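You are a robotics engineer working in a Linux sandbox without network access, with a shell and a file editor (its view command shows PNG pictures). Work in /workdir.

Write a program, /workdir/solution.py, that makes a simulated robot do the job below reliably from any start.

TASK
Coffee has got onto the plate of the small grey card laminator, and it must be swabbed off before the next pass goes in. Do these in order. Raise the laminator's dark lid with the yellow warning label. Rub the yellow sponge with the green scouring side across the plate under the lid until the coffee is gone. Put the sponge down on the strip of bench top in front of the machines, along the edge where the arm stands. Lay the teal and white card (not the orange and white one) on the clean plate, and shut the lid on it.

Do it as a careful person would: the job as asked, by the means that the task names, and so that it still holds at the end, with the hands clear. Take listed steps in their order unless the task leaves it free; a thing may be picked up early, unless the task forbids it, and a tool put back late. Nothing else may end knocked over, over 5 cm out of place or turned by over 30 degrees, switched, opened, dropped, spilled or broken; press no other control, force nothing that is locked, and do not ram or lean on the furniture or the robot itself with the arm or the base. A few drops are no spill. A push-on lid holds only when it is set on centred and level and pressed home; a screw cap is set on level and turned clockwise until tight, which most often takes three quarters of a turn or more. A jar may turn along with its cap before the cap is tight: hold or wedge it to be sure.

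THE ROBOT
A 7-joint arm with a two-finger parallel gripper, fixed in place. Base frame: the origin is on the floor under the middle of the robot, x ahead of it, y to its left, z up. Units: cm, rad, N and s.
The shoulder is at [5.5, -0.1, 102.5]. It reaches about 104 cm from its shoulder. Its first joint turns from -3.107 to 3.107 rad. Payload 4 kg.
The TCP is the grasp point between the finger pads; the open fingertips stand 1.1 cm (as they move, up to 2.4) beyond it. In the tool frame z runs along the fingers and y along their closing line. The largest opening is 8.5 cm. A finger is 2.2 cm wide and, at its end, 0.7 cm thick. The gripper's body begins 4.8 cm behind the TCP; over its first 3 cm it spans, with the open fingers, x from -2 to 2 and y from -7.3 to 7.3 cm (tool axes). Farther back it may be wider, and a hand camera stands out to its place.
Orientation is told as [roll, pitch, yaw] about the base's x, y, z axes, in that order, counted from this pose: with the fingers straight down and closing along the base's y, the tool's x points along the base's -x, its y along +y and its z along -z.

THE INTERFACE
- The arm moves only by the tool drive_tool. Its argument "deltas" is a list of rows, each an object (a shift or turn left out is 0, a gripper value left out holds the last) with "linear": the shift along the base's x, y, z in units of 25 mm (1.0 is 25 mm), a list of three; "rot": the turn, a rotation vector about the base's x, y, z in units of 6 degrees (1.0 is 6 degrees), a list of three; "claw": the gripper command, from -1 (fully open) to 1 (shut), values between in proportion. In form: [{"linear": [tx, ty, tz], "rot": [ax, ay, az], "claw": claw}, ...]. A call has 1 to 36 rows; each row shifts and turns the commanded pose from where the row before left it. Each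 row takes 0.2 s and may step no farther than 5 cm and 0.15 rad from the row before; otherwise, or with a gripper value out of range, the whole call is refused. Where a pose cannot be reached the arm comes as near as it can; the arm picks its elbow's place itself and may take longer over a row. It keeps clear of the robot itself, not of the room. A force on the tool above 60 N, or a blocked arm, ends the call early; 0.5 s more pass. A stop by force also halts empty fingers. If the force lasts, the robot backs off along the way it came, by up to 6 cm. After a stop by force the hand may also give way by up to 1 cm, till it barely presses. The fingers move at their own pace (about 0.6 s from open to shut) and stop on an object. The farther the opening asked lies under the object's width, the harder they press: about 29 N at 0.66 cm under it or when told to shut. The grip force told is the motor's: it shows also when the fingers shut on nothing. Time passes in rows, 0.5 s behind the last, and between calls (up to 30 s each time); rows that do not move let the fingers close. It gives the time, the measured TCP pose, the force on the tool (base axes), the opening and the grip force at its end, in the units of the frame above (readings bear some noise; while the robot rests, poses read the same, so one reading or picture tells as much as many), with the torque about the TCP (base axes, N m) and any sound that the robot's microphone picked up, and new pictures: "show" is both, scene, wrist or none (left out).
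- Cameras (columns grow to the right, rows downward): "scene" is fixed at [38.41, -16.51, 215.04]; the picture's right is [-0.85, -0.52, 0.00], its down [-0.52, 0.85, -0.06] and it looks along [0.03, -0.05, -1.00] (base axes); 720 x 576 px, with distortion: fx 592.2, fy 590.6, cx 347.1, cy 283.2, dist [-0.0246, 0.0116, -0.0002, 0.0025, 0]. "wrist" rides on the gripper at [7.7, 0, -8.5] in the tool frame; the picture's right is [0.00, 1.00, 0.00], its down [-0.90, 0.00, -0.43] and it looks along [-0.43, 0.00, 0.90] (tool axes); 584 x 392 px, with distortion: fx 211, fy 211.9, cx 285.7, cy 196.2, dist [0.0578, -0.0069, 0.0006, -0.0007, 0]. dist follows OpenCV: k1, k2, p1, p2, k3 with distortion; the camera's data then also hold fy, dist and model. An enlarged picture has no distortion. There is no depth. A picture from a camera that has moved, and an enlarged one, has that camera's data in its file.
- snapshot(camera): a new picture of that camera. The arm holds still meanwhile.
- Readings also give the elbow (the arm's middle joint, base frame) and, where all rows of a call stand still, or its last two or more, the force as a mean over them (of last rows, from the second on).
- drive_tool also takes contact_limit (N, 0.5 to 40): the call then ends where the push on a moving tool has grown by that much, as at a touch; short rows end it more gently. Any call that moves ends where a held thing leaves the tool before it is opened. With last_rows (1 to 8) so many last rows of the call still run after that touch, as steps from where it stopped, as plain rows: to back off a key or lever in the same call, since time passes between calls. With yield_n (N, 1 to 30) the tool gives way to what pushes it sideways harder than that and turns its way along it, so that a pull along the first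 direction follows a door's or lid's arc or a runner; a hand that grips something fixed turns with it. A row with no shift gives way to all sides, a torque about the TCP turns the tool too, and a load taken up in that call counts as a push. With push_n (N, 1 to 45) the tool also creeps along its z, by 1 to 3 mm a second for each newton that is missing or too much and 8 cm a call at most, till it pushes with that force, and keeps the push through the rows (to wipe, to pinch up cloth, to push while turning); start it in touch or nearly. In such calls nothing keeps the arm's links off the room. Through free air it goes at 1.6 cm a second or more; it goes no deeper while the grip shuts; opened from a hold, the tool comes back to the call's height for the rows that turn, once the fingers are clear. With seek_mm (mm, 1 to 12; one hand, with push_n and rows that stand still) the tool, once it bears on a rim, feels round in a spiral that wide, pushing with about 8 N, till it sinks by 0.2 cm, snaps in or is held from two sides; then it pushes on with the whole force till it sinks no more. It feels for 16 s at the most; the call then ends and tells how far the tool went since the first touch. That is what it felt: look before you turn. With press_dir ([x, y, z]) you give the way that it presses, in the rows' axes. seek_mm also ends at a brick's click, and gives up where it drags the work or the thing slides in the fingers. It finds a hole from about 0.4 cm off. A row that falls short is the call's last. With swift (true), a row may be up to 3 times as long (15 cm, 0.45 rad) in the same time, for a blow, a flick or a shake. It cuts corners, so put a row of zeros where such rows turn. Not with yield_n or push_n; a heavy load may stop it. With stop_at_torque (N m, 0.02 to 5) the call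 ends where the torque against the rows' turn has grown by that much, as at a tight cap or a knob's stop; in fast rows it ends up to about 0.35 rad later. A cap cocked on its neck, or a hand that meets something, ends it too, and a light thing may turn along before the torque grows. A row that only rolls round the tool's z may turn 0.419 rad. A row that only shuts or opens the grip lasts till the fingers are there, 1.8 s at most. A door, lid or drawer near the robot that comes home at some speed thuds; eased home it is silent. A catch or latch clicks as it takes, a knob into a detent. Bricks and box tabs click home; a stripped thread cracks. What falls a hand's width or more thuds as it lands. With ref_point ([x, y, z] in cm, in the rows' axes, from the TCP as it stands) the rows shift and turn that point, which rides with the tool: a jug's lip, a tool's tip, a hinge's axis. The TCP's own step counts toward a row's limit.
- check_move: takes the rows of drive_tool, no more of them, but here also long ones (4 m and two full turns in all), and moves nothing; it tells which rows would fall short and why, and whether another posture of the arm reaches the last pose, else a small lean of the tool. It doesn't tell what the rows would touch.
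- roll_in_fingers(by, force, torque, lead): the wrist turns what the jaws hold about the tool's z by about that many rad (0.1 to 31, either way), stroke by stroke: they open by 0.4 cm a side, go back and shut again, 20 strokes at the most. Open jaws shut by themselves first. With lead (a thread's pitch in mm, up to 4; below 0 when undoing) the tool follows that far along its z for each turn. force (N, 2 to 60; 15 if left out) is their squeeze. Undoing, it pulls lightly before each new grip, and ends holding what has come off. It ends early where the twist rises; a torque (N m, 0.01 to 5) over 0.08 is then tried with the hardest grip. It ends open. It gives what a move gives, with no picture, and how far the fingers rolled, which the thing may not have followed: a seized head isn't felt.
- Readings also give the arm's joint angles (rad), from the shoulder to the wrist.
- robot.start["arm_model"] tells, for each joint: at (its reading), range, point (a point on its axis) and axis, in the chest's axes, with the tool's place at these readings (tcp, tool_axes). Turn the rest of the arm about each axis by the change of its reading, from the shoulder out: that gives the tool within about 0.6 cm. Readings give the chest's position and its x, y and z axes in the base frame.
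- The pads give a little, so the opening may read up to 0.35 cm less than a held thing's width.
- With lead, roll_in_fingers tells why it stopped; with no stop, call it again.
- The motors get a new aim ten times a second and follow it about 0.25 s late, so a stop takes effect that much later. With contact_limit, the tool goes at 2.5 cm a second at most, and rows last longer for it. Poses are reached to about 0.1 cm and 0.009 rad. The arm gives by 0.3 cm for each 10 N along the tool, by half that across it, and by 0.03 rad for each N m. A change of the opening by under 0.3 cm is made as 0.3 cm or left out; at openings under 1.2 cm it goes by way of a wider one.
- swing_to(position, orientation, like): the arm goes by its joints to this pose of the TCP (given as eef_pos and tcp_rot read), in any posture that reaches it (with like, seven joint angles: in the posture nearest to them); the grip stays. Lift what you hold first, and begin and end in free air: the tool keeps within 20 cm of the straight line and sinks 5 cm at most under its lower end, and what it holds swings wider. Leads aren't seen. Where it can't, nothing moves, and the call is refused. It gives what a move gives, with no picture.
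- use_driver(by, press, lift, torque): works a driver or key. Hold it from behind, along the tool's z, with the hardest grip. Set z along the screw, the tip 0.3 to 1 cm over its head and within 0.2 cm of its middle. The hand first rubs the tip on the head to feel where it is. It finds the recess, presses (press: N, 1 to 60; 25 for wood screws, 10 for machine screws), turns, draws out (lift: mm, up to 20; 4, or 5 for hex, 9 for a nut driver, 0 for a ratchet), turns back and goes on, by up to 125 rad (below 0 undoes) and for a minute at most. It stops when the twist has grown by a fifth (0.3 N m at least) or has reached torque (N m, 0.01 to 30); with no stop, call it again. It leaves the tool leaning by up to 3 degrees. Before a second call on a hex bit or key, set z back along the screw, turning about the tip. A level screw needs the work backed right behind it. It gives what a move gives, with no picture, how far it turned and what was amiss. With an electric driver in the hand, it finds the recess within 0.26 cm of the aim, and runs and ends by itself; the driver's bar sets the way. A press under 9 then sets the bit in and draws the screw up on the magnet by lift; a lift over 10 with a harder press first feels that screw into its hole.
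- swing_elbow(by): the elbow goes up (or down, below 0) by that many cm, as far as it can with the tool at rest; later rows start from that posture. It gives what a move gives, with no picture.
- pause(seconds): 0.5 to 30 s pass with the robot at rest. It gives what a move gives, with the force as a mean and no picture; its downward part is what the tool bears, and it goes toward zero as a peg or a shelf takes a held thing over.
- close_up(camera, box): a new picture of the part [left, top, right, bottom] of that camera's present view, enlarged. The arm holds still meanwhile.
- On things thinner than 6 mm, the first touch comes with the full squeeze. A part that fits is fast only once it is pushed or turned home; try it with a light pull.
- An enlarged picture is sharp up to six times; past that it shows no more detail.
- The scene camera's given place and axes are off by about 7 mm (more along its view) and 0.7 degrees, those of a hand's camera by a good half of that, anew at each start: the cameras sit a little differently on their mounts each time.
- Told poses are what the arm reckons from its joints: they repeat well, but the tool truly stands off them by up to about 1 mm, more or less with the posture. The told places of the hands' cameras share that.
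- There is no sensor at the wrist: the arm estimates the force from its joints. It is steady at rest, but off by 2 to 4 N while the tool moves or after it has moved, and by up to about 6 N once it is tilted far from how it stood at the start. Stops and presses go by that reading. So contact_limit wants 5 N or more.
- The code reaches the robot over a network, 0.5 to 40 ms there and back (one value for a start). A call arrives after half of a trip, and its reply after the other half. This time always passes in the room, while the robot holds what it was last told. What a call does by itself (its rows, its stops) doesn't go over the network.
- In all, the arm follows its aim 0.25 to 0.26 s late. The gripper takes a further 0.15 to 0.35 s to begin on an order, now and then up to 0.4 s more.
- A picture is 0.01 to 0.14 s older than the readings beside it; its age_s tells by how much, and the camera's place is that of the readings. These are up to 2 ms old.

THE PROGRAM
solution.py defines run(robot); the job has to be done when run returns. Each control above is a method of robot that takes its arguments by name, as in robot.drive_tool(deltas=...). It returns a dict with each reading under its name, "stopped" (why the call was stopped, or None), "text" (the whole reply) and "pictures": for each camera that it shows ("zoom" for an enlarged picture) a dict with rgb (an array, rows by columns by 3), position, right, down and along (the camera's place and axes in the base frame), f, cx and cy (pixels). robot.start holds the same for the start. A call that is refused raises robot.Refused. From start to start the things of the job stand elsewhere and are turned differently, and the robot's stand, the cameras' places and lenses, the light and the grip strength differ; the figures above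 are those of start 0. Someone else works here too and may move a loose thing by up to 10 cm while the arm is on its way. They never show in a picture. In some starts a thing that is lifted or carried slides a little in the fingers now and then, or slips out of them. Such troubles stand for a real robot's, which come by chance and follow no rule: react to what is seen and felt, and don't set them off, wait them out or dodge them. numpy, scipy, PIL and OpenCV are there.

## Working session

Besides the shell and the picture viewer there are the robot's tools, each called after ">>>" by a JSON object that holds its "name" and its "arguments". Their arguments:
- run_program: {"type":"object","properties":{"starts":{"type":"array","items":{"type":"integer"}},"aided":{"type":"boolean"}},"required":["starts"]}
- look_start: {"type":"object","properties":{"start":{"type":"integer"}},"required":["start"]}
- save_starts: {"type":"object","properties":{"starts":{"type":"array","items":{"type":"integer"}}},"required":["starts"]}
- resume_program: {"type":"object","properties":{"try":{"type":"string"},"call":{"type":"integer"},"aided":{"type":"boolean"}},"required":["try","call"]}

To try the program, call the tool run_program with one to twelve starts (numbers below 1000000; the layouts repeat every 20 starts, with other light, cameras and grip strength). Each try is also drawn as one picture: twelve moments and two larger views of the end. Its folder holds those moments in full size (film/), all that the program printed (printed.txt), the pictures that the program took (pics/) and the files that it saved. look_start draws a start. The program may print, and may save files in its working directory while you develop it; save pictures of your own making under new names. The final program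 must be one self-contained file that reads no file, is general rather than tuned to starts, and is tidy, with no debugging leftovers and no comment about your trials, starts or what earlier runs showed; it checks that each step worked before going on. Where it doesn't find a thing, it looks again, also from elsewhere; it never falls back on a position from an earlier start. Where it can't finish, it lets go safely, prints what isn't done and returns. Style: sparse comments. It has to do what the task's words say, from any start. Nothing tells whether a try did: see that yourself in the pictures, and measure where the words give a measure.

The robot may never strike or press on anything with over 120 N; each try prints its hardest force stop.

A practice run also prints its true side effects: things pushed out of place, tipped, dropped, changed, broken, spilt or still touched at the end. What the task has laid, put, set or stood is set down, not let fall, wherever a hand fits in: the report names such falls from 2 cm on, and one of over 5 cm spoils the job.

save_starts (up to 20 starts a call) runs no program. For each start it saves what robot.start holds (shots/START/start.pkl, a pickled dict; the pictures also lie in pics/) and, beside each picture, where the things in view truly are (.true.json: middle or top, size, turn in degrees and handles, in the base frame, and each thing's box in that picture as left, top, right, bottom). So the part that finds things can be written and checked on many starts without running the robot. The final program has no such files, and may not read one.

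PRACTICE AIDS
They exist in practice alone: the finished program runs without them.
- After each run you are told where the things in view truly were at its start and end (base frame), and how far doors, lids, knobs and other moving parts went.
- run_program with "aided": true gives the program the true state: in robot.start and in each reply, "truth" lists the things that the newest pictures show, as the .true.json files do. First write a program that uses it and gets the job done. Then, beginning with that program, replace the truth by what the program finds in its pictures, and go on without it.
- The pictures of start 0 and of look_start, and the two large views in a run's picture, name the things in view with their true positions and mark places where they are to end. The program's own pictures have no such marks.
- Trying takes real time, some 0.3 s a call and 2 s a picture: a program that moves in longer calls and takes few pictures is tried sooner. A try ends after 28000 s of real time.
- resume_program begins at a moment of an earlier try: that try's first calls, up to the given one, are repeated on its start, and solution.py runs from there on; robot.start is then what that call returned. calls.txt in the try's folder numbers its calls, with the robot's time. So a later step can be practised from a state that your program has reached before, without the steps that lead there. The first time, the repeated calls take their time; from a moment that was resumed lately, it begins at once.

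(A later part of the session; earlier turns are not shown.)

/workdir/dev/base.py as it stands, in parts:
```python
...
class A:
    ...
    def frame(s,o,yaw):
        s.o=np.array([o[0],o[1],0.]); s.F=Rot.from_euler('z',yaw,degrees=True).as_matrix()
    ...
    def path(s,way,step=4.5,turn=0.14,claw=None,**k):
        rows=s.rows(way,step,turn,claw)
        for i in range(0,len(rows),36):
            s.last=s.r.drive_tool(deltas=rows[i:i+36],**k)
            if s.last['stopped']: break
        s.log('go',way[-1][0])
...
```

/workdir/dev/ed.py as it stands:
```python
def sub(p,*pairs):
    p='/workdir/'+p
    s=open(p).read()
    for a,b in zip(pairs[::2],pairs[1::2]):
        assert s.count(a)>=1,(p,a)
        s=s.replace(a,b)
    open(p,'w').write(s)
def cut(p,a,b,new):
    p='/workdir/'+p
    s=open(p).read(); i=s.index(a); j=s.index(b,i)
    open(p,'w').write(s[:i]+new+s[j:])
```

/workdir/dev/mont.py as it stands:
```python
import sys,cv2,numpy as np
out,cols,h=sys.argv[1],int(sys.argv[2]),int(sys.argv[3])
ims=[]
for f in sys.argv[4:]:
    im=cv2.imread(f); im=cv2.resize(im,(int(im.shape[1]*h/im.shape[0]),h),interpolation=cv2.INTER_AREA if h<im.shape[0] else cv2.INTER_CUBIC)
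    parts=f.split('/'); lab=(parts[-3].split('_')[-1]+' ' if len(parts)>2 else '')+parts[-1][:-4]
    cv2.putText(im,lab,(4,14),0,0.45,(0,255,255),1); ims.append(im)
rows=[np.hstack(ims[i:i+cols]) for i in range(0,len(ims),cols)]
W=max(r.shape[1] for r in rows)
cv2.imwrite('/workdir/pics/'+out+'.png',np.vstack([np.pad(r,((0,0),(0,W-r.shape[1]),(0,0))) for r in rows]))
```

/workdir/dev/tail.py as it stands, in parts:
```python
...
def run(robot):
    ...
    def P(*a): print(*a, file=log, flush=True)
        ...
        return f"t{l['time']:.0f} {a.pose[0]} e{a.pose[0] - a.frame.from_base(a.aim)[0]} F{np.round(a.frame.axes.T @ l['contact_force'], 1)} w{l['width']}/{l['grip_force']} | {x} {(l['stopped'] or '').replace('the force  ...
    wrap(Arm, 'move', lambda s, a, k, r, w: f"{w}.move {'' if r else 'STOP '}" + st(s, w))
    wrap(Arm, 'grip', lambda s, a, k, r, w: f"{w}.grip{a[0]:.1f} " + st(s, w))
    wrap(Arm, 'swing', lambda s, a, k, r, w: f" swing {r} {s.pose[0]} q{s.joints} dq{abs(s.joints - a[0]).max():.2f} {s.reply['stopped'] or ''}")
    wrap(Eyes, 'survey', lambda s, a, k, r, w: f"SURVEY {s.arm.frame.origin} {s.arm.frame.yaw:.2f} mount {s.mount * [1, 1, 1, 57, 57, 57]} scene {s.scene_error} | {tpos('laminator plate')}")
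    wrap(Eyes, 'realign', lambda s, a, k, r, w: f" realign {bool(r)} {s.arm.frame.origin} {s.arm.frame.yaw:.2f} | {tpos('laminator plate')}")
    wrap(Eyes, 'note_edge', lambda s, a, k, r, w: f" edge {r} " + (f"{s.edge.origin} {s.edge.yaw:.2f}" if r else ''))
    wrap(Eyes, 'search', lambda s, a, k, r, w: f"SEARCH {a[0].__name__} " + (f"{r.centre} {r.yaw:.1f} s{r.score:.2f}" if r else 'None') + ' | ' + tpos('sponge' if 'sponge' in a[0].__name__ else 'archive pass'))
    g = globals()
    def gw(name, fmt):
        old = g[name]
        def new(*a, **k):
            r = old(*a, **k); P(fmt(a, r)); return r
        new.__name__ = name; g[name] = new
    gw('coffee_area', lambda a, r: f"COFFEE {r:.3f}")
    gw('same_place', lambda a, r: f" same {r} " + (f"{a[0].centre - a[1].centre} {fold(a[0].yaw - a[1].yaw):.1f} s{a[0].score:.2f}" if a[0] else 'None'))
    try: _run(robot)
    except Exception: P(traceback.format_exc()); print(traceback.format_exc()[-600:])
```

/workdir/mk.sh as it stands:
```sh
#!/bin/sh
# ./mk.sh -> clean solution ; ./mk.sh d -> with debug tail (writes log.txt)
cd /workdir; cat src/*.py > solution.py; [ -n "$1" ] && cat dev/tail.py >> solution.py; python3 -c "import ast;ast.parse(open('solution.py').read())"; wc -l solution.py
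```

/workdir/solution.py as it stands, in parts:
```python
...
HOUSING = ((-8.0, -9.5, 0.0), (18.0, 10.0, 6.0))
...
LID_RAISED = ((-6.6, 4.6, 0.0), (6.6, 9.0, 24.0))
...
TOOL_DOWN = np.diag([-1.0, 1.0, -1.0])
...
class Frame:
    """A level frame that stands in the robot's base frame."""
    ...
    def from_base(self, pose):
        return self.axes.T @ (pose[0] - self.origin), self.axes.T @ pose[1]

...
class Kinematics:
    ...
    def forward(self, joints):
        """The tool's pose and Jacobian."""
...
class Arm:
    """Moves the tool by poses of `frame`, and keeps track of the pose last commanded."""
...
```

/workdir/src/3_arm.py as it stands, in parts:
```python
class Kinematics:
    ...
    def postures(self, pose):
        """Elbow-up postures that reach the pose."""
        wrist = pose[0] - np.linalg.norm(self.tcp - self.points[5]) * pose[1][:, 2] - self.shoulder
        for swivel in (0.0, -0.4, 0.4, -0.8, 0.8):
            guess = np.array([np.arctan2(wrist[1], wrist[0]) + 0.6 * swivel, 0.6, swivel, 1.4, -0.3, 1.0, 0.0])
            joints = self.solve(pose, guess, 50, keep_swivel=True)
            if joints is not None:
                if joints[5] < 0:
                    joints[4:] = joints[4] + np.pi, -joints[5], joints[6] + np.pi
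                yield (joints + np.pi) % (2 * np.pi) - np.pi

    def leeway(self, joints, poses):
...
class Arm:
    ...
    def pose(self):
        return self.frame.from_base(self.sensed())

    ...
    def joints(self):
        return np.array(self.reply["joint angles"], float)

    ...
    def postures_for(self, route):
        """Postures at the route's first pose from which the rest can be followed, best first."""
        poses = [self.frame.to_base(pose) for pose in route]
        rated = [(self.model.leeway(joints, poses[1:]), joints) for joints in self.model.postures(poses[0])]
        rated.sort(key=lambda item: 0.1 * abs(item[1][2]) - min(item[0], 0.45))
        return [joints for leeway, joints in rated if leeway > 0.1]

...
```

```bash
cd /workdir && tail -n 7 runs/013_start1/log.txt | cut -c1-220; echo; grep -v '^turn_to\|slide.grip\| edge\|realign' runs/013_start19/log.txt | grep -v '^slide.move t\|^slide.move STOP.*touch' | cut -c1-230 | sed -n '8,200p'
```

```text
 swing False [-17.85 -27.44  10.7 ] q[-0.75  0.3   0.02  2.02  0.8   1.17 -2.26] dq4.07 
 swing False [-17.85 -27.44  10.7 ] q[-0.75  0.3   0.02  2.02  0.8   1.17 -2.26] dq3.45 
 swing False [-17.85 -27.44  10.7 ] q[-0.75  0.3   0.02  2.02  0.8   1.17 -2.26] dq4.15 
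withdraw.move STOP t119 [-17.78 -27.4    3.6 ] e[ 0.06  0.03 -0.  ] F[-1.3  1.9  1.5] w4.56/5.1 |  stopped in row 27: touch; the commanded pose now lies on the row's line, as far along as the tool go 
withdraw.grip7.1 t120 [-17.79 -27.38   3.56] e[ 0.05  0.05 -0.04] F[-1.8  1.6  0.4] w7.1/0.1 |   
withdraw.move t122 [-21.75 -26.52   7.98] e[ 0.02 -0.04  0.03] F[-1.9  1.6 -0.2] w7.1/0.0 |   
 swing False [-21.75 -26.52   7.98] q[-0.67  0.37 -0.02  2.03  0.78  1.18 -2.39] dq0.68 

 swing True [ -0.3  -12.48  12.31] q[-1.74  0.45  0.04  1.78 -1.24  0.56  1.7 ] dq0.04 
take.grip8.5 t84 [ -0.29 -12.46  12.32] e[ 0.04 -0.01  0.01] F[-0.1 -0.8  0.9] w8.48/0.0 | [-18.18 -26.38   1.66] 0.0 t91.2  
 swing True [-13.41 -33.14  20.08] q[-1.69 -0.09  0.1   1.93 -0.26  0.93  0.63] dq0.11 
 swing True [-21.35 -34.78  13.52] q[-1.62 -0.2   0.09  2.24 -0.31  0.74  0.75] dq0.11 
SEARCH find_sponge [-18.16 -26.46   3.2 ] 57.0 s0.91 | [-18.18 -26.38   1.66] 0.0 t91.2
 swing True [-18.27 -26.65  10.77] q[-1.52  0.07 -0.08  2.05 -0.03  0.67  0.1 ] dq0.08 
 same True [-0.01  0.06  0.  ] 0.7 s0.91
take.move t97 [-18.28 -26.61   6.79] e[ 0.01  0.05 -0.01] F[ 0.2 -0.4  1.3] w8.48/0.0 | [-18.18 -26.38   1.66] 0.0 t91.2  
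take.move t100 [-18.26 -26.66   3.26] e[ 0.03 -0.   -0.04] F[-0.1 -0.6  2.1] w8.48/0.0 | [-18.18 -26.38   1.66] 0.0 t91.2  
take.grip4.4 t102 [-18.25 -26.61   3.44] e[0.04 0.05 0.14] F[-1.6 -0.6  4.4] w4.64/6.8 | [-18.04 -26.24   1.66] 0.0 t91.2  
take.move t103 [-18.3  -26.7   10.78] e[-0.01 -0.05 -0.02] F[ 0.1  1.  -1.6] w4.52/6.0 | [-18.11 -26.31   8.56] 0.0 t98.3  
 swing True [-30.39 -25.9   10.83] q[-1.45  0.06 -0.04  2.07 -0.41  0.9   1.39] dq0.04 
set_down.move t110 [-30.42 -25.93   4.8 ] e[-0.02 -0.04 -0.  ] F[-0.1  1.1 -0.2] w4.52/5.8 | [-30.7  -25.51   2.56] 0.0 t92.3  
lower.move STOP t112 [-30.35 -25.88   3.62] e[ 0.04  0.01 -0.01] F[ 0.7 -0.1  2.7] w4.56/6.3 | [-30.63 -25.43   1.66] 0.0 t91.2 stopped in row 9: touch; the commanded pose now lies on the row's line, as far along as the tool got 
let_go.grip8.5 t113 [-30.35 -25.9    3.51] e[ 0.05 -0.01 -0.12] F[1.1 0.  0. ] w8.52/0.1 | [-30.63 -25.58   1.66] 0.0 t91.2  
let_go.move t114 [-30.34 -25.94   9.43] e[ 0.01 -0.04 -0.08] F[ 1.1  0.5 -1.5] w8.52/0.1 | [-30.63 -25.58   1.66] 0.0 t91.2  
take.grip8.5 t115 [-30.33 -25.93   9.39] e[ 0.01 -0.03 -0.12] F[ 1.1  0.5 -1.3] w8.52/0.0 | [-30.63 -25.58   1.66] 0.0 t91.2  
 swing True [-30.88 -34.85  10.32] q[-1.46 -0.28  0.06  2.41 -0.39  0.7   0.93] dq0.08 
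SEARCH find_sponge [-30.4  -25.73   3.2 ] -59.7 s0.88 | [-30.63 -25.58   1.66] 0.0 t91.2
 swing True [-30.15 -26.14  10.71] q[-1.76  0.12  0.04  2.26 -0.96  0.99  2.18] dq0.04 
 same True [-0.18  0.11  0.  ] -0.1 s0.82
take.move t125 [-30.1  -26.16   6.68] e[ 0.06 -0.02 -0.05] F[-0.4 -1.1  1.1] w8.52/0.1 | [-30.63 -25.58   1.66] 0.0 t91.2  
take.move t128 [-30.14 -26.19   3.19] e[ 0.02 -0.05 -0.04] F[ 1.2 -0.9  2. ] w8.52/0.0 | [-30.63 -25.58   1.66] 0.0 t91.2  
take.grip4.4 t129 [-30.1  -26.18   3.33] e[ 0.06 -0.04  0.1 ] F[ 2.1 -2.1  5.6] w4.44/8.2 | [-30.56 -25.36   1.66] 0.0 t91.2  
take.move t131 [-30.18 -26.21  10.73] e[-0.02 -0.07  0.  ] F[ 0.2  0.8 -0.3] w4.56/4.9 | [-30.63 -25.29   8.66] 0.0 t98.4  
 swing True [  0.04 -13.49  10.67] q[-1.83  0.56  0.01  1.58 -0.94  0.83  1.65] dq0.01 
rub.move t136 [-0.04 -2.98 10.66] e[-0.04 -0.   -0.07] F[ 2.4  0.6 -1.3] w4.56/5.1 | [-0.09 -1.93  8.46] 0.0 t98.2  
rub.move t138 [ 0.   -0.98  9.92] e[ 0.   -0.   -0.01] F[ 0.  -0.4  0.1] w4.56/4.7 | [0.04 0.05 7.76] 0.0 t97.4  
lower.move STOP t140 [ 0.03 -0.95  9.1 ] e[0.03 0.03 0.01] F[-0.4 -0.8  3.3] w4.52/5.4 | [-0.03  0.12  7.16] 0.0 t96.7 stopped in row 9: touch; the commanded pose now lies on the row's line, as far along as the tool got 
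rub.move t154 [ 0.14 -2.22  9.08] e[ 0.14 -0.24  0.08] F[ 4.  -0.8  2.2] w4.52/5.7 | [ 0.26 -1.15  7.16] 0.0 t96.8  
rub.move t156 [ -0.02 -13.74  10.63] e[-0.02 -0.27 -0.1 ] F[ 0.9  1.1 -0.5] w4.48/5.1 | [ -0.06 -12.68   8.46] 0.0 t98.2  
COFFEE 0.000
 swing True [-25.86 -26.15  10.76] q[-1.86  0.2   0.01  2.16 -0.91  1.04  2.19] dq0.01 
set_down.move t162 [-25.8 -26.1   4.7] e[-0.04 -0.   -0.03] F[ 0.5 -0.1  1.1] w4.48/4.3 | [-26.32 -25.21   2.56] 0.0 t92.3  
lower.move STOP t164 [-25.74 -26.05   3.39] e[ 0.03  0.05 -0.01] F[-0.4  0.4  4.3] w4.52/6.5 | [-26.32 -25.21   1.66] 0.0 t91.2 stopped in row 10: touch; the commanded pose now lies on the row's line, as far along as the tool go 
let_go.grip8.5 t166 [-25.75 -26.05   3.36] e[ 0.01  0.05 -0.04] F[-0.4  0.4  0. ] w8.52/0.0 | [-26.18 -25.35   1.66] 0.0 t91.2  
let_go.move t168 [-25.74 -26.05   9.32] e[ 0.01  0.   -0.04] F[ 0.9 -0.9 -3. ] w8.52/0.1 | [-26.18 -25.35   1.66] 0.0 t91.2  
 swing True [-27.43 -34.8   10.37] q[-1.59 -0.24  0.02  2.38 -0.41  0.68  0.92] dq0.03 
SEARCH find_sponge [-26.11 -25.37   3.2 ] -60.3 s0.90 | [-26.18 -25.35   1.66] 0.0 t91.2
 swing True [-13.38 -33.11  19.94] q[-1.69 -0.09  0.1   1.93 -0.25  0.93  0.63] dq0.11 
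 swing True [-12.52 -36.6   10.38] q[-1.71 -0.02  0.18  2.21 -0.38  0.59  0.78] dq0.18 
SEARCH find_card [ -7.51 -29.14   0.08] 83.7 s0.96 | [ -7.57 -29.04   0.06] 84.2 t0
 swing True [ -9.84 -35.72  16.19] q[-1.7  -0.04  0.19  2.01 -0.28  0.79  0.65] dq0.20 
 swing True [ -7.48 -28.43   8.42] q[-1.61  0.43  0.04  1.57 -0.02  1.14  0.86] dq0.04 
 same True [ 0.03 -0.05  0.  ] -0.5 s0.55
 swing True [ -7.3  -33.49  10.38] q[-1.77  0.12  0.11  2.05 -0.36  0.61  0.73] dq0.11 
SEARCH find_card [ -2.4  -26.11   0.08] 83.3 s0.98 | [ -2.42 -25.98   0.06] 83.2 t0
 swing True [ -7.37 -34.18  16.19] q[-1.75  0.04  0.14  1.94 -0.28  0.8   0.64] dq0.14 
 swing True [ -2.42 -26.12   7.87] q[-1.64  0.55  0.04  1.4  -0.03  1.19 -0.78] dq0.04 
 same True [-0.15  0.12  0.  ] 0.1 s0.61
 swing True [ -7.31 -33.41  10.35] q[-1.92  0.12 -0.06  2.05 -0.32  0.6   0.68] dq0.06 
SEARCH find_card [ -2.21 -26.13   0.08] 58.7 s0.98 | [ -2.2  -26.05   0.06] 59.2 t0
 swing True [ -2.18 -25.18   8.39] q[-1.65  0.56  0.02  1.35 -0.01  1.22  0.88] dq0.02 
 same True [ 0.08 -0.08  0.  ] -0.2 s0.55
 swing True [ -7.94 -37.83  10.43] q[-1.85  0.05  0.11  2.13 -0.36  0.6   0.74] dq0.11 
SEARCH find_card [ -2.25 -30.83   0.08] 58.8 s0.96 | [ -2.26 -30.79   0.06] 59.2 t0
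 swing True [ -2.09 -40.19  10.09] q[-2.63  0.92  0.03  1.94 -1.28  1.68  1.3 ] dq0.03 
carry.grip2.2 t260 [ -2.09 -40.2   10.09] e[-0.02  0.01  0.01] F[ 1.2 -0.8  0.1] w2.24/0.0 | [ -2.26 -30.79   0.06] 59.2 t0  
carry.move t261 [ -2.07 -40.22   0.07] e[ 0.01 -0.01 -0.01] F[ 1.6 -0.5 -0.3] w2.24/0.1 | [ -2.26 -30.79   0.06] 59.2 t0  
carry.move t264 [ -2.16 -35.68   0.09] e[0.   0.03 0.01] F[ 1.1 -2.1 -1. ] w2.2/0.0 | [ -2.26 -30.79   0.06] 59.2 t0  
carry.grip0.0 t265 [ -2.17 -35.66   0.14] e[-0.01  0.05  0.06] F[ 1.1 -1.7  0.2] w0.08/20.9 | [ -2.26 -30.79   0.16] 59.2 t0  
carry.move t266 [ -2.17 -35.75   0.88] e[-0.01 -0.04 -0.  ] F[ 1.3 -0.8 -3. ] w0.12/21.1 | [ -2.26 -30.79   0.86] 59.2 t0  
carry.move STOP t269 [ -1.31 -21.84  12.88] e[-0.03  0.    0.02] F[ 0.  -0.6  1. ] w0.0/21.2 | [ -2.51 -19.4    0.06] 49.2 t0 stopped in row 15: the held thing left the tool; the commanded pose is now the measured one 
carry.move t270 [ -1.42 -24.87  18.91] e[-0.11 -0.03  0.03] F[-0.1  0.1 -2.9] w0.0/21.5 | [ -2.51 -19.4    0.06] 49.2 t0  
carry.grip8.5 t272 [ -1.35 -24.86  18.89] e[-0.05 -0.03  0.01] F[-0.6  0.1 -1.9] w8.52/0.1 | [ -2.51 -19.4    0.06] 49.2 t0  
 swing True [ -5.65 -24.15  10.37] q[-1.68  0.27  0.04  1.86 -0.32  0.63  0.64] dq0.04 
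SEARCH find_card [ -2.52 -19.47   0.08] 48.8 s0.97 | [ -2.51 -19.4    0.06] 49.2 t0
 swing True [ -6.98 -31.07  16.2 ] q[-1.72  0.08  0.1   1.89 -0.28  0.8   0.62] dq0.10 
 swing True [ -2.51 -19.49   7.84] q[-1.55  0.66  0.06  1.21 -0.04  1.28 -1.48] dq0.06 
 same True [-0.1  0.2  0. ] -0.1 s0.59
slide.move STOP t294 [ -2.53 -19.42   2.06] e[-0.01  0.08  0.31] F[0.8 0.4 1.8] w6.32/0.1 | [ -2.51 -19.4    0.06] 49.2 t0 stopped in row 2: the force on the tool passed its limit at 60 N (the readings are from after the st 
 swing True [ -7.26 -33.43  10.36] q[-1.9   0.12 -0.04  2.05 -0.34  0.59  0.7 ] dq0.04 
SEARCH find_card [ -2.46 -19.43   0.08] 48.9 s0.97 | [ -2.51 -19.4    0.06] 49.2 t0
 swing True [ -6.97 -31.03  16.25] q[-1.84  0.09 -0.03  1.88 -0.27  0.79  0.61] dq0.03 
 swing True [ -2.41 -19.4    7.84] q[-1.55  0.66  0.05  1.2  -0.03  1.28 -1.48] dq0.05 
 same True [-0.16  0.15  0.  ] -0.0 s0.59
 swing True [ -7.3  -33.38  10.31] q[-1.89  0.12 -0.03  2.05 -0.34  0.59  0.7 ] dq0.03 
SEARCH find_card [ -1.98 -25.47   0.08] 57.5 s0.98 | [ -1.99 -25.41   0.06] 58.2 t0
 swing True [ -2.   -24.5    8.45] q[-1.64  0.58  0.03  1.32 -0.02  1.24  0.88] dq0.03 
 same True [ 0.06 -0.09  0.  ] -0.2 s0.54
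 swing True [ -7.73 -37.85  10.44] q[-1.85  0.06  0.12  2.13 -0.36  0.6   0.74] dq0.12 
SEARCH find_card [ -1.92 -30.88   0.08] 57.4 s0.96 | [ -1.98 -30.78   0.06] 57.2 t0
 swing True [ -1.99 -40.24  10.07] q[-2.65  0.91  0.02  1.96 -1.29  1.67  1.31] dq0.02 
carry.grip2.2 t364 [ -1.96 -40.23  10.04] e[ 0.01 -0.02 -0.04] F[ 1.6 -1.7 -0.1] w2.2/0.2 | [ -1.98 -30.78   0.06] 57.2 t0  
carry.move t366 [ -1.99 -40.2    0.04] e[-0.03  0.01 -0.04] F[ 0.4 -1.6 -0.3] w2.2/0.0 | [ -1.98 -30.78   0.06] 57.2 t0  
carry.move t369 [ -1.87 -35.7    0.06] e[ 0.07  0.01 -0.02] F[-0.2 -2.6 -0.6] w2.2/0.1 | [ -1.98 -30.78   0.06] 57.2 t0  
carry.grip0.0 t370 [ -1.87 -35.7    0.14] e[0.07 0.01 0.06] F[-0.2 -2.8  1.2] w0.08/21.6 | [ -1.98 -30.78   0.16] 57.2 t1  
carry.move t371 [ -1.87 -35.73   0.92] e[ 0.07 -0.02  0.04] F[ 0.6 -1.3 -3. ] w0.12/20.9 | [ -1.91 -30.86   0.86] 57.2 t0  
carry.move t375 [ -0.86 -20.52  13.93] e[0.09 0.05 0.07] F[ 1.1 -1.8 -0.4] w0.12/21.2 | [ -0.96 -16.71  10.66] 51.2 t40  
 swing False [ -0.86 -20.52  13.93] q[-1.93  0.45  0.12  1.76 -1.15  0.99  0.38] dq3.10 
 swing False [ -0.86 -20.52  13.93] q[-1.93  0.45  0.12  1.76 -1.15  0.99  0.38] dq3.09 
 swing False [ -3.27 -21.56  30.74] q[-1.91  0.13  0.15  1.76 -1.14  0.99  0.38] dq3.17 
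 swing False [ -3.27 -21.56  30.74] q[-1.91  0.13  0.15  1.76 -1.14  0.99  0.38] dq3.11 
 swing False [ -3.23 -21.56  30.65] q[-1.91  0.13  0.15  1.76 -1.14  0.99  0.38] dq3.51 
withdraw.move STOP t397 [ -3.17 -21.55   5.1 ] e[ 0.07  0.01 -0.01] F[-0.9 -1.3  0.9] w0.12/22.0 |  stopped in row 17: touch; the commanded pose now lies on the row's line, as far along as the tool go 
withdraw.grip2.6 t398 [ -3.25 -21.57   5.01] e[-0.02 -0.01 -0.1 ] F[-0.4 -0.2 -0.9] w2.6/0.1 |   
withdraw.move t400 [ -4.29 -26.68   7.99] e[-0.01 -0.06 -0.1 ] F[ 1.5  0.5 -1. ] w2.6/0.1 |   
 swing True [ -6.45 -27.38  30.25] q[-1.95 -0.02  0.27  2.22 -1.66  1.01  1.36] dq0.06 
```

```bash
cd /workdir && grep -B5 -A3 'at 60 N' runs/013_start19/log.txt | cut -c1-200; grep -h "SEARCH find_card\|left the tool\|same False" runs/013_start{2,3,4,13}/log.txt | cut -c1-200; grep -h "SURVEY\|COFFEE" runs/013*/log.txt
cat > /tmp/e.py <<'E'
import sys; sys.path.insert(0,'/workdir/dev')
from ed import *
sub('src/3_arm.py','''                if joints[5] < 0:
                    joints[4:] = joints[4] + np.pi, -joints[5], joints[6] + np.pi
                yield (joints + np.pi) % (2 * np.pi) - np.pi
''','''                flipped = np.append(joints[:4], (joints[4] + np.pi, -joints[5], joints[6] + np.pi))
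                yield from ((posture + np.pi) % (2 * np.pi) - np.pi for posture in (joints, flipped))
''','Elbow-up postures that reach the pose.','Elbow-up postures that reach the pose, with the wrist bent either way.',
'''        rated.sort(key=lambda item: 0.1 * abs(item[1][2]) - min(item[0], 0.45))
''','''        rated.sort(key=lambda item: 0.15 * abs(item[1][2]) + 0.06 * np.linalg.norm(item[1] - self.joints)
                   - min(item[0], 0.45))
''')
sub('dev/tail.py',"    g = globals()\n","""    class Spy:
        def __getattr__(self, n): return getattr(real, n)
        def swing_to(self, **k):
            try: return real.swing_to(**k)
            except real.Refused as e:
                P(' REFUSED', str(e)[:300], np.round(k['like'], 2)); raise
    real, robot = robot, Spy()
    g = globals()
""")
E
python3 /tmp/e.py; ./mk.sh d
```

```text
slide.move t287 [ -2.59 -19.49   4.36] e[-0.06 -0.02  0.01] F[-1.3  0.3  0.9] w6.32/0.0 | [ -2.51 -19.4    0.06] 49.2 t0  
 same True [-0.1  0.2  0. ] -0.1 s0.59
slide.move t289 [ -2.56 -19.44   2.6 ] e[-0.03  0.04  0.05] F[-0.7  1.1  1.9] w6.32/0.1 | [ -2.51 -19.4    0.06] 49.2 t0  
slide.move STOP t292 [ -2.53 -19.42   2.05] e[-0.01  0.05 -0.  ] F[0.6 0.6 1.5] w6.32/0.3 | [ -2.51 -19.4    0.06] 49.2 t0 stopped in row 13: touch; the commanded pose now lies on the row's line, as f
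slide.move t293 [ -2.54 -19.43   2.04] e[-0.01  0.04  0.29] F[0.3 1.3 5.1] w6.36/0.6 | [ -2.51 -19.4    0.06] 49.2 t0  
slide.move STOP t294 [ -2.53 -19.42   2.06] e[-0.01  0.08  0.31] F[0.8 0.4 1.8] w6.32/0.1 | [ -2.51 -19.4    0.06] 49.2 t0 stopped in row 2: the force on the tool passed its limit at 60 N (the reading
slide.move t295 [ -2.54 -19.4    3.4 ] e[-0.01  0.02  0.34] F[0.4 0.7 0.3] w6.32/0.1 | [ -2.51 -19.4    0.06] 49.2 t0  
slide.move t296 [ -2.57 -19.36   8.8 ] e[-0.03  0.04  0.4 ] F[ 0.5  1.3 -1.8] w6.32/0.0 | [ -2.51 -19.4    0.06] 49.2 t0  
slide.grip8.5 t297 [ -2.57 -19.35   8.79] e[-0.03  0.06  0.39] F[ 0.6  1.3 -1.6] w8.52/0.1 | [ -2.51 -19.4    0.06] 49.2 t0  
SEARCH find_card [-14.82 -28.87   0.08] -23.8 s0.98 | [-14.87 -28.94  -0.11] -23.9 t0
SEARCH find_card [ -2.43 -26.46   0.08] 55.4 s0.99 | [ -2.42 -26.52  -0.11] 56.1 t0
SEARCH find_card [ -2.43 -30.78   0.08] 55.8 s0.96 | [ -2.42 -30.76  -0.11] 56.1 t0
 swing False [ -2.95 -21.65  29.84] q[-1.82  0.31  0.22  1.54 -1.15  1.02  0.27] dq2.98 the held thing left the tool; the commanded pose is now the measured one
SEARCH find_card [ -8.24 -16.93   0.08] 23.4 s0.99 | [ -8.23 -16.91  -0.11] 24.1 t0
SEARCH find_card [ -2.47 -25.8    0.08] 58.1 s0.99 | [ -2.42 -25.81  -0.11] 58.1 t0
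SEARCH find_card [ -2.62 -30.7    0.08] 58.4 s0.96 | [ -2.63 -30.69  -0.11] 58.1 t0
SEARCH find_card [ -2.81 -27.27   0.08] 76.1 s0.97 | [ -2.88 -27.21  -0.05] 76.0 t0
SEARCH find_card [  1.68 -26.04   0.08] 76.0 s0.98 | [  1.72 -26.01  -0.05] 76.0 t0
SEARCH find_card [ -1.77 -25.93   0.08] 57.7 s0.98 | [ -1.82 -25.87  -0.05] 58.0 t0
SEARCH find_card [ -1.81 -30.67   0.08] 57.7 s0.97 | [ -1.81 -30.68  -0.05] 58.0 t0
SEARCH find_card [ -2.42 -18.14   0.08] 81.4 s0.97 | [ -2.45 -18.08   0.04] 82.1 t0
SEARCH find_card [ -1.87 -25.37   0.08] 58.2 s0.98 | [ -1.87 -25.29   0.04] 58.1 t0
SEARCH find_card [ -1.9  -30.75   0.08] 58.0 s0.97 | [ -1.92 -30.74   0.04] 58.1 t0
SEARCH find_card [  5.32 -23.2    0.08] 56.9 s0.97 | [  5.36 -23.14  -0.01] 57.0 t0
SEARCH find_card [  0.25 -25.73   0.08] 57.5 s0.98 | [  0.27 -25.69  -0.01] 58.0 t0
SEARCH find_card [  0.29 -30.62   0.08] 57.8 s0.96 | [  0.28 -30.64  -0.01] 58.0 t0
SURVEY [ 21.   -67.77  87.92] 225.56 mount [ 0.06 -0.08 -0.84 -0.04  0.13 -0.16] scene [ 1.72 -1.77  0.08] | [-0.05  0.23  5.58] -0.6 t
SURVEY [ 24.74 -71.38  88.01] 224.96 mount [ 0.    0.06 -0.19 -0.19  0.01  0.24] scene [ 0.36 -0.28 -0.01] | [-0.03  0.05  5.49] 0.0 t
COFFEE 0.000
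SURVEY [ 17.69 -71.43  87.94] 224.81 mount [-0.1  -0.2   0.34 -0.04  0.04  0.41] scene [-1.65 -2.25  0.06] | [-0.03 -0.02  5.56] 0.2 t
COFFEE 0.000
SURVEY [ 17.71 -78.49  88.11] 224.92 mount [-0.03  0.06 -0.75 -0.39  0.07  0.11] scene [-2.9  -0.81 -0.11] | [0.02 0.   5.39] 0.1 t
COFFEE 0.000
SURVEY [ 21.19 -74.89  88.05] 224.96 mount [-0.   -0.02  0.78 -0.38 -0.05  0.32] scene [-0.88 -0.65 -0.05] | [0.   0.01 5.45] 0.0 t
COFFEE 0.000
SURVEY [ 21.22 -74.94  87.96] 224.86 mount [ 0.26  0.26 -0.45 -0.35 -0.59 -0.03] scene [ 1.4  -1.18  0.04] | [-0.02 -0.05  5.54] 0.1 t
COFFEE 0.000
1199 solution.py
```

>>> {"name": "run_program", "arguments": {"starts": [1,2], "aided": true}}

```text
start 1: the program ran to its end; ended at 110 s after 98 calls; force stops 0; side effects: none; picture: runs/014_start1/film.png
truly, at the start (base frame, cm): card laminator hot lid middle [21.3, -68.0, 94.9], turned to -0.0 degrees (shut 0.0, open 95.0); sponge middle [13.7, -36.2, 89.6]; binding bench front top [68.9, 15.9, 88.0], turned -135.0 degrees; archive pass middle [8.2, -53.6, 88.0], turned -106.0 degrees; laminator plate top [21.2, -67.9, 93.5], turned -135.0 degrees; staple cartridge middle [29.3, -22.3, 88.9], turned -133.0 degrees; electric stapler staple key middle [59.4, -35.3, 100.8], slid to -0.0 (shut 0.0, open 0.2); electric stapler middle [48.1, -39.6, 94.2], turned -135.0 degrees; cancelling perforator lever middle [74.4, -16.4, 122.0], turned to -0.0 degrees (shut 0.0, open 52.0)
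truly, at the end (base frame, cm): card laminator hot lid middle [25.6, -72.2, 102.8], turned to 90.9 degrees (shut 0.0, open 95.0); sponge middle [13.6, -36.2, 89.6]; binding bench front top [68.9, 15.9, 88.0], turned -135.0 degrees; archive pass middle [8.2, -53.6, 88.0], turned -106.0 degrees; laminator plate top [21.2, -67.9, 93.5], turned -135.0 degrees; staple cartridge middle [29.3, -22.3, 88.9], turned -133.0 degrees; cover drawer middle [10.0, -59.6, 74.0], slid to 0.0 (shut 0.0, open 34.3); card laminator power switch middle [6.3, -69.1, 91.0], slid to 0.0 (shut 0.0, open 1.2); electric stapler middle [48.1, -39.6, 94.2], turned -135.0 degrees; card laminator middle [18.0, -71.8, 91.8], turned -135.0 degrees; shelf card middle [-8.8, -61.9, 88.0], turned -144.0 degrees; electric stapler magazine cover middle [55.2, -46.7, 92.8], turned to -0.0 degrees (shut 0.0, open 95.0); card laminator start key middle [10.5, -74.4, 93.8], slid to -0.0 (shut 0.0, open 0.2); electric stapler staple key middle [59.4, -35.3, 100.8], slid to -0.0 (shut 0.0, open 0.2)
truly, parts that move: card laminator hot lid turns from 0 (shut) to 95 (open) degrees: -0 at the start, -0 to 90.9 on the way, 90.9 at the end; electric stapler staple key slides from 0 (shut) to 2 (open) mm: -0 at the start, -0 to -0 on the way, -0 at the end; cancelling perforator lever turns from 0 (shut) to 52 (open) degrees: -0 at the start, -0 to -0 on the way, -0 at the end; card laminator power switch slides from 0 (shut) to 12 (open) mm: 0 at the start, 0 to 0 on the way, 0 at the end; card laminator start key slides from 0 (shut) to 2 (open) mm: -0 at the start, -0 to -0 on the way, -0 at the end; cover drawer slides from 0 (shut) to 343 (open) mm: 0 at the start, 0 to 0 on the way, 0 at the end; electric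 stapler magazine cover turns from 0 (shut) to 95 (open) degrees: -0 at the start, -0 to -0 on the way, -0 at the end; pencil drawer slides from 0 (shut) to 343 (open) mm: 0 at the start, 0 to 0 on the way, 0 at the end
Stopped, as the plate is out of reach. Not done: swab the plate, put the sponge down, lay the card on the plate, shut the lid.

start 2: the program ran to its end; ended at 314 s after 187 calls; force stops 0; side effects: none; picture: runs/014_start2/film.png
truly, at the start (base frame, cm): card laminator hot lid middle [17.8, -78.6, 94.9], turned to -0.0 degrees (shut 0.0, open 95.0); sponge middle [12.8, -55.4, 89.6]; binding bench front top [65.4, 5.3, 88.0], turned -135.0 degrees; archive pass middle [7.8, -47.5, 88.0], turned -159.0 degrees; laminator plate top [17.7, -78.5, 93.5], turned -135.0 degrees; staple cartridge middle [25.8, -32.9, 88.9], turned -133.0 degrees
truly, at the end (base frame, cm): card laminator hot lid middle [17.7, -78.5, 94.9], turned to -0.0 degrees (shut 0.0, open 95.0); sponge middle [32.8, -27.5, 89.6]; binding bench front top [65.4, 5.3, 88.0], turned -135.0 degrees; laminator plate top [17.7, -78.5, 93.5], turned -135.0 degrees; card laminator power switch middle [2.8, -79.7, 91.0], slid to 0.0 (shut 0.0, open 1.2); card laminator start key middle [6.9, -85.0, 93.8], slid to -0.0 (shut 0.0, open 0.2); card laminator middle [14.5, -82.4, 91.8], turned -135.0 degrees; shelf card middle [-12.4, -72.5, 88.0], turned -144.0 degrees; card laminator plug middle [24.3, -104.9, 103.0], turned -135.0 degrees; card laminator cord middle [22.8, -99.5, 91.1]
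truly, parts that move: card laminator hot lid turns from 0 (shut) to 95 (open) degrees: -0 at the start, -0 to 92.3 on the way, -0 at the end; card laminator power switch slides from 0 (shut) to 12 (open) mm: 0 at the start, 0 to 0 on the way, 0 at the end; card laminator start key slides from 0 (shut) to 2 (open) mm: -0 at the start, -0 to -0 on the way, -0 at the end; cover drawer slides from 0 (shut) to 343 (open) mm: 0 at the start, 0 to 0 on the way, 0 at the end; electric stapler magazine cover turns from 0 (shut) to 95 (open) degrees: -0 at the start, -0 to -0 on the way, -0 at the end; pencil drawer slides from 0 (shut) to 343 (open) mm: 0 at the start, 0 to 0 on the way, 0 at the end; electric stapler staple key slides from 0 (shut) to 2 (open) mm: -0 at the start, -0 to -0 on the way, -0 at the end; cancelling perforator lever turns from 0 (shut) to 52 (open) degrees: -0 at the start, -0 to -0 on the way, -0 at the end
The job is done.
```

```bash
cd /workdir && grep -B2 -m4 REFUSED runs/014_start1/log.txt | cut -c1-380; grep REFUSED runs/014_start*/log.txt | cut -d'[' -f1 | sort | uniq -c; grep -A16 'carry.grip2.2' runs/014_start2/log.txt | cut -c1-180; python3 dev/mont.py a 2 576 runs/014_start1/film/$(ls runs/014_start1/film | sed -n 11p) runs/014_start1/pics/000_scene.png
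```

```text
take.grip4.4 t97 [-17.61 -27.4    3.36] e[-0.08  0.09  0.14] F[-1.2  1.2  3.9] w4.56/6.9 | [-17.14 -27.49   1.52] 0.0 t91.2   q[-0.75  0.45  0.02  2.11 -2.26 -1.01  0.68]
take.move t100 [-17.56 -27.5   10.73] e[-0.03 -0.02  0.01] F[-2.1 -0.5 -0.9] w4.49/4.7 | [-17.07 -27.56   8.42] 0.0 t98.4   q[-0.77  0.3   0.    2.02 -2.35 -1.18  0.89]
 REFUSED it found no way there; nothing moved [-1.79  0.47  0.    1.74 -1.    0.76  1.7 ]
 REFUSED it found no way there; nothing moved [-1.79  0.11  0.    1.74 -1.    0.76  1.7 ]
 REFUSED it found no way there; nothing moved [-0.77 -0.34  0.    2.02 -2.35 -1.18  0.89]
 REFUSED it found no way there; nothing moved [-0.77 -0.34  0.    2.02 -2.35 -1.18  0.89]
     39 runs/014_start1/log.txt: REFUSED it found no way there; nothing moved 
      7 runs/014_start2/log.txt: REFUSED it found no way there; nothing moved 
carry.grip2.2 t234 [ -2.66 -40.19  10.06] e[-0.   -0.02 -0.02] F[ 2.5  0.6 -1.3] w2.23/0.1 | [ -1.88 -30.76  -0.01] 53.3 t0  
carry.move t235 [ -2.62 -40.16   0.05] e[ 0.04  0.01 -0.03] F[ 2.8 -0.3  0.1] w2.23/0.0 | [ -1.88 -30.76  -0.01] 53.3 t0  
carry.move t238 [ -2.26 -35.66   0.05] e[ 0.05  0.03 -0.03] F[ 2.2 -1.1 -1.4] w2.23/0.1 | [ -1.88 -30.76  -0.01] 53.3 t0  
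carry.grip0.0 t239 [ -2.25 -35.67   0.06] e[ 0.05  0.02 -0.02] F[ 2.1 -1.  -1.5] w0.07/30.1 | [ -1.88 -30.76   0.09] 53.3 t0  
carry.move t240 [ -2.26 -35.68   0.89] e[0.05 0.01 0.01] F[ 2.5 -0.5 -2.2] w0.07/30.2 | [ -1.88 -30.76   0.89] 53.3 t0  
carry.move t244 [ -0.73 -20.55  13.86] e[ 0.03  0.09 -0.05] F[ 0.4  0.9 -1.7] w0.07/30.1 | [ -0.67 -16.75  10.69] 50.3 t40  
 REFUSED it found no way there; nothing moved [-1.26  0.58  0.    1.71 -1.32 -0.47 -0.57]
 swing True [-3.02 -7.91 13.47] q[-1.22  0.58  0.06  1.71 -1.32 -0.45 -0.59] dq0.06 
carry.move t255 [-3.02 -1.97 11.44] e[ 0.   -0.06 -0.04] F[ 1.2  0.4 -0.9] w0.07/30.3 | [0.59 0.3  8.99] -3.7 t30   q[-1.17  0.71  0.06  1.53 -1.47 -0.47 -0.46]
carry.move t256 [-3.   -1.9  10.59] e[ 0.03  0.01 -0.04] F[ 0.8  1.1 -1.1] w0.07/30.2 | [0.66 0.37 8.09] -3.7 t30   q[-1.19  0.73  0.04  1.53 -1.43 -0.49 -0.5 ]
carry.grip1.4 t258 [-3.02 -1.88 10.59] e[ 0.01  0.03 -0.04] F[ 0.8  1.  -1. ] w1.4/0.0 | [0.45 0.3  7.79] -2.7 t26   q[-1.19  0.73  0.04  1.53 -1.43 -0.49 -0.5 ]
carry.move t262 [-7.13 -4.51  8.25] e[0.08 0.04 0.05] F[ 3.3  1.8 -0.9] w1.4/0.1 | [0.03 0.01 5.49] 0.3 t0   q[-1.13  0.69  0.03  1.7  -1.25 -0.56 -0.75]
carry.move t263 [-6.99 -7.55 14.29] e[ 0.14 -0.04  0.04] F[ 1.6  1.2 -1.7] w1.4/0.1 | [0.03 0.01 5.49] 0.3 t0   q[-1.14  0.55  0.06  1.75 -1.4  -0.51 -0.56]
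carry.grip8.5 t265 [-7.   -7.49 14.32] e[0.13 0.02 0.07] F[ 1.7  1.4 -1.6] w8.49/0.0 | [0.03 0.01 5.49] 0.3 t0   q[-1.14  0.55  0.06  1.75 -1.4  -0.51 -0.56]
 swing True [ -0.33 -12.43  12.26] q[-1.73  0.59  0.01  1.54 -1.07  0.57  1.49] dq0.02 
 realign True [ 17.71 -78.47  88.01] 224.74 | [0.03 0.01 5.49] 0.3 t
SEARCH find_card [0.14 0.08 5.58] 0.0 s0.92 | [0.03 0.01 5.49] 0.3 t0
```

View /workdir/pics/a.png

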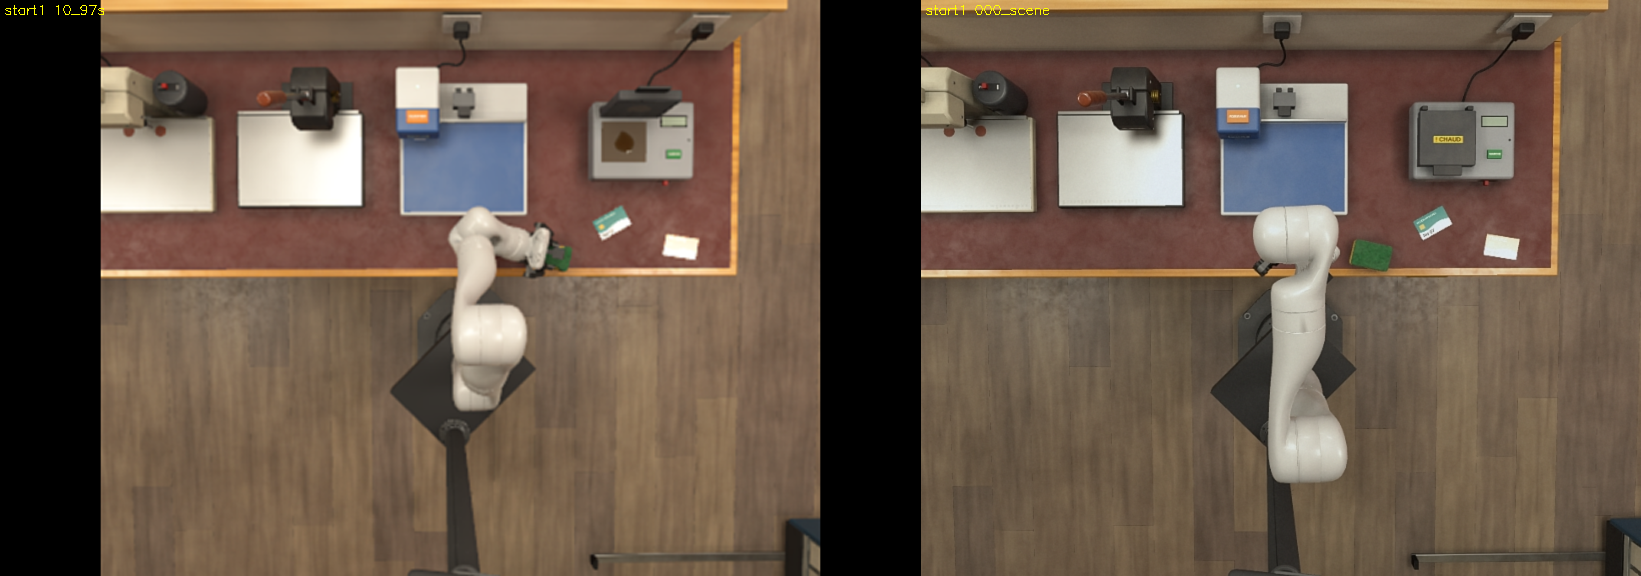

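```bash
cd /workdir && grep -n swing runs/014_start1/calls.txt | sed -n '8,14p' | tr '\n' ' '; grep -B1 -A1 REFUSED runs/014_start2/log.txt | cut -c1-150; cat src/*.py > solution.py; cat >> solution.py <<'E'
np.set_printoptions(suppress=True, precision=2, linewidth=200)
def run(robot):
    arm=Arm(robot); arm.frame=Frame([21.2,-67.9,88],225); arm.obstacles=[HOUSING,LID_RAISED]
    q0=arm.joints; q1=np.array([-1.79,0.47,0.,1.74,-1.,0.76,1.7]); print(q0)
    print(np.array([arm.frame.from_base(arm.model.forward(q)[0])[0] for q in np.linspace(q0,q1,9)]).T)
    def go(q):
        pose=arm.model.forward(q)[0]
        try:
            arm.reply=robot.swing_to(position=pose[0].tolist(), like=q.tolist(), orientation=Rotation.from_matrix(pose[1] @ TOOL_DOWN).as_euler("xyz").tolist())
            return f"ok {abs(arm.joints-q).max():.2f} t{arm.reply['time']}"
        except robot.Refused as e: return 'no'
    for t in (1,.9,.75,.5,.25,.5,.75,1,0,.25,0): print(t,go(q0+t*(q1-q0)),end='; ')
    for d in (.6,.5,.4,.3): print('raise',d,go(q0-d*np.eye(7)[1]),end='; ')
E
```

```text
40:40 70.7 s swing_to 44:44 79.2 s swing_to 47:47 82.0 s swing_to 50:50 90.8 s swing_to COFFEE 0.000
 REFUSED it found no way there; nothing moved [-0.28  0.46  0.    1.75 -2.49 -1.4   0.79]
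 REFUSED it found no way there; nothing moved [-0.28 -0.14  0.    1.75 -2.49 -1.4   0.79]
 swing False [ -1.37 -14.43  29.01] q[-1.83  0.41 -0.05  1.33 -0.82  0.86  1.49] dq2.26 
 REFUSED it found no way there; nothing moved [-0.55  0.5  -0.4   1.74 -2.37 -1.52  0.66]
 REFUSED it found no way there; nothing moved [-0.55 -0.02 -0.4   1.74 -2.37 -1.52  0.66]
 REFUSED it found no way there; nothing moved [-0.55  0.5  -0.4   1.74 -2.37 -1.52  0.66]
 REFUSED it found no way there; nothing moved [-0.55 -0.02 -0.4   1.74 -2.37 -1.52  0.66]
 swing False [ -1.36 -14.43  29.  ] q[-1.83  0.41 -0.05  1.33 -0.82  0.86  1.49] dq2.37 
--
carry.move t244 [ -0.73 -20.55  13.86] e[ 0.03  0.09 -0.05] F[ 0.4  0.9 -1.7] w0.07/30.1 | [ -0.67 -16.75  10.69] 50.3 t40  
 REFUSED it found no way there; nothing moved [-1.26  0.58  0.    1.71 -1.32 -0.47 -0.57]
 swing True [-3.02 -7.91 13.47] q[-1.22  0.58  0.06  1.71 -1.32 -0.45 -0.59] dq0.06 
```

```bash
cd /workdir && sed -n '50,59p' runs/014_start1/calls.txt | tr '\n' ';'
```

```text
50 90.8 s swing_to;51 91.8 s pause;52 91.8 s snapshot;53 93.4 s drive_tool;54 95.5 s drive_tool;55 97.0 s drive_tool;56 99.5 s drive_tool;57 106.7 s drive_tool;58 107.9 s drive_tool;59 109.6 s drive_tool;
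```

>>> {"name": "resume_program", "arguments": {"try": "014_start1", "call": 56}}

```text
start 1: the program ran to its end; ended at 112 s after 15 calls; force stops 0; side effects: bench sponge is still touched; picture: runs/015_start1/film.png
truly, at the start (base frame, cm): card laminator hot lid middle [21.3, -68.0, 94.9], turned to -0.0 degrees (shut 0.0, open 95.0); sponge middle [13.7, -36.2, 89.6]; binding bench front top [68.9, 15.9, 88.0], turned -135.0 degrees; archive pass middle [8.2, -53.6, 88.0], turned -106.0 degrees; laminator plate top [21.2, -67.9, 93.5], turned -135.0 degrees; staple cartridge middle [29.3, -22.3, 88.9], turned -133.0 degrees; electric stapler staple key middle [59.4, -35.3, 100.8], slid to -0.0 (shut 0.0, open 0.2); electric stapler middle [48.1, -39.6, 94.2], turned -135.0 degrees; cancelling perforator lever middle [74.4, -16.4, 122.0], turned to -0.0 degrees (shut 0.0, open 52.0)
truly, at the end (base frame, cm): card laminator hot lid middle [25.6, -72.2, 102.8], turned to 90.9 degrees (shut 0.0, open 95.0); sponge middle [12.0, -58.6, 96.6]; binding bench front top [68.9, 15.9, 88.0], turned -135.0 degrees; archive pass middle [8.2, -53.6, 88.0], turned -106.0 degrees; laminator plate top [21.2, -67.9, 93.5], turned -135.0 degrees; card laminator power switch middle [6.3, -69.1, 91.0], slid to 0.0 (shut 0.0, open 1.2); card laminator middle [18.0, -71.8, 91.8], turned -135.0 degrees; card laminator start key middle [10.5, -74.4, 93.8], slid to -0.0 (shut 0.0, open 0.2); shelf card middle [-8.8, -61.9, 88.0], turned -144.0 degrees; cover drawer middle [10.0, -59.6, 74.0], slid to 0.0 (shut 0.0, open 34.3); card laminator cord middle [26.4, -88.9, 91.1]; card laminator plug middle [27.8, -94.3, 103.0], turned -135.0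 degrees; staple cartridge middle [29.3, -22.3, 88.9], turned -133.0 degrees
truly, parts that move: card laminator hot lid turns from 0 (shut) to 95 (open) degrees: -0 at the start, -0 to 90.9 on the way, 90.9 at the end; electric stapler staple key slides from 0 (shut) to 2 (open) mm: -0 at the start, -0 to -0 on the way, -0 at the end; cancelling perforator lever turns from 0 (shut) to 52 (open) degrees: -0 at the start, -0 to -0 on the way, -0 at the end; card laminator power switch slides from 0 (shut) to 12 (open) mm: 0 at the start, 0 to 0 on the way, 0 at the end; card laminator start key slides from 0 (shut) to 2 (open) mm: -0 at the start, -0 to -0 on the way, -0 at the end; cover drawer slides from 0 (shut) to 343 (open) mm: 0 at the start, 0 to 0 on the way, 0 at the end; electric stapler magazine cover turns from 0 (shut) to 95 (open) degrees: -0 at the start, -0 to -0 on the way, -0 at the end
[-0.77  0.3   0.    2.02 -2.35 -1.18  0.89]
[[-17.42 -12.45  -8.04  -4.46  -1.85  -0.2    0.57   0.56  -0.15]
 [-27.82 -20.49 -14.26  -9.47  -6.37  -5.15  -5.94  -8.83 -13.77]
 [ 10.79  10.72  11.59  12.78  13.74  14.04  13.53  12.28  10.66]]
1 no; 0.9 no; 0.75 no; 0.5 ok 0.04 t103.1; 0.25 ok 0.01 t105.3; 0.5 ok 0.03 t107.4; 0.75 ok 0.01 t109.5; 1 ok 0.02 t111.6; 0 no; 0.25 no; 0 no; raise 0.6 no; raise 0.5 no; raise 0.4 no; raise 0.3 no;
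```

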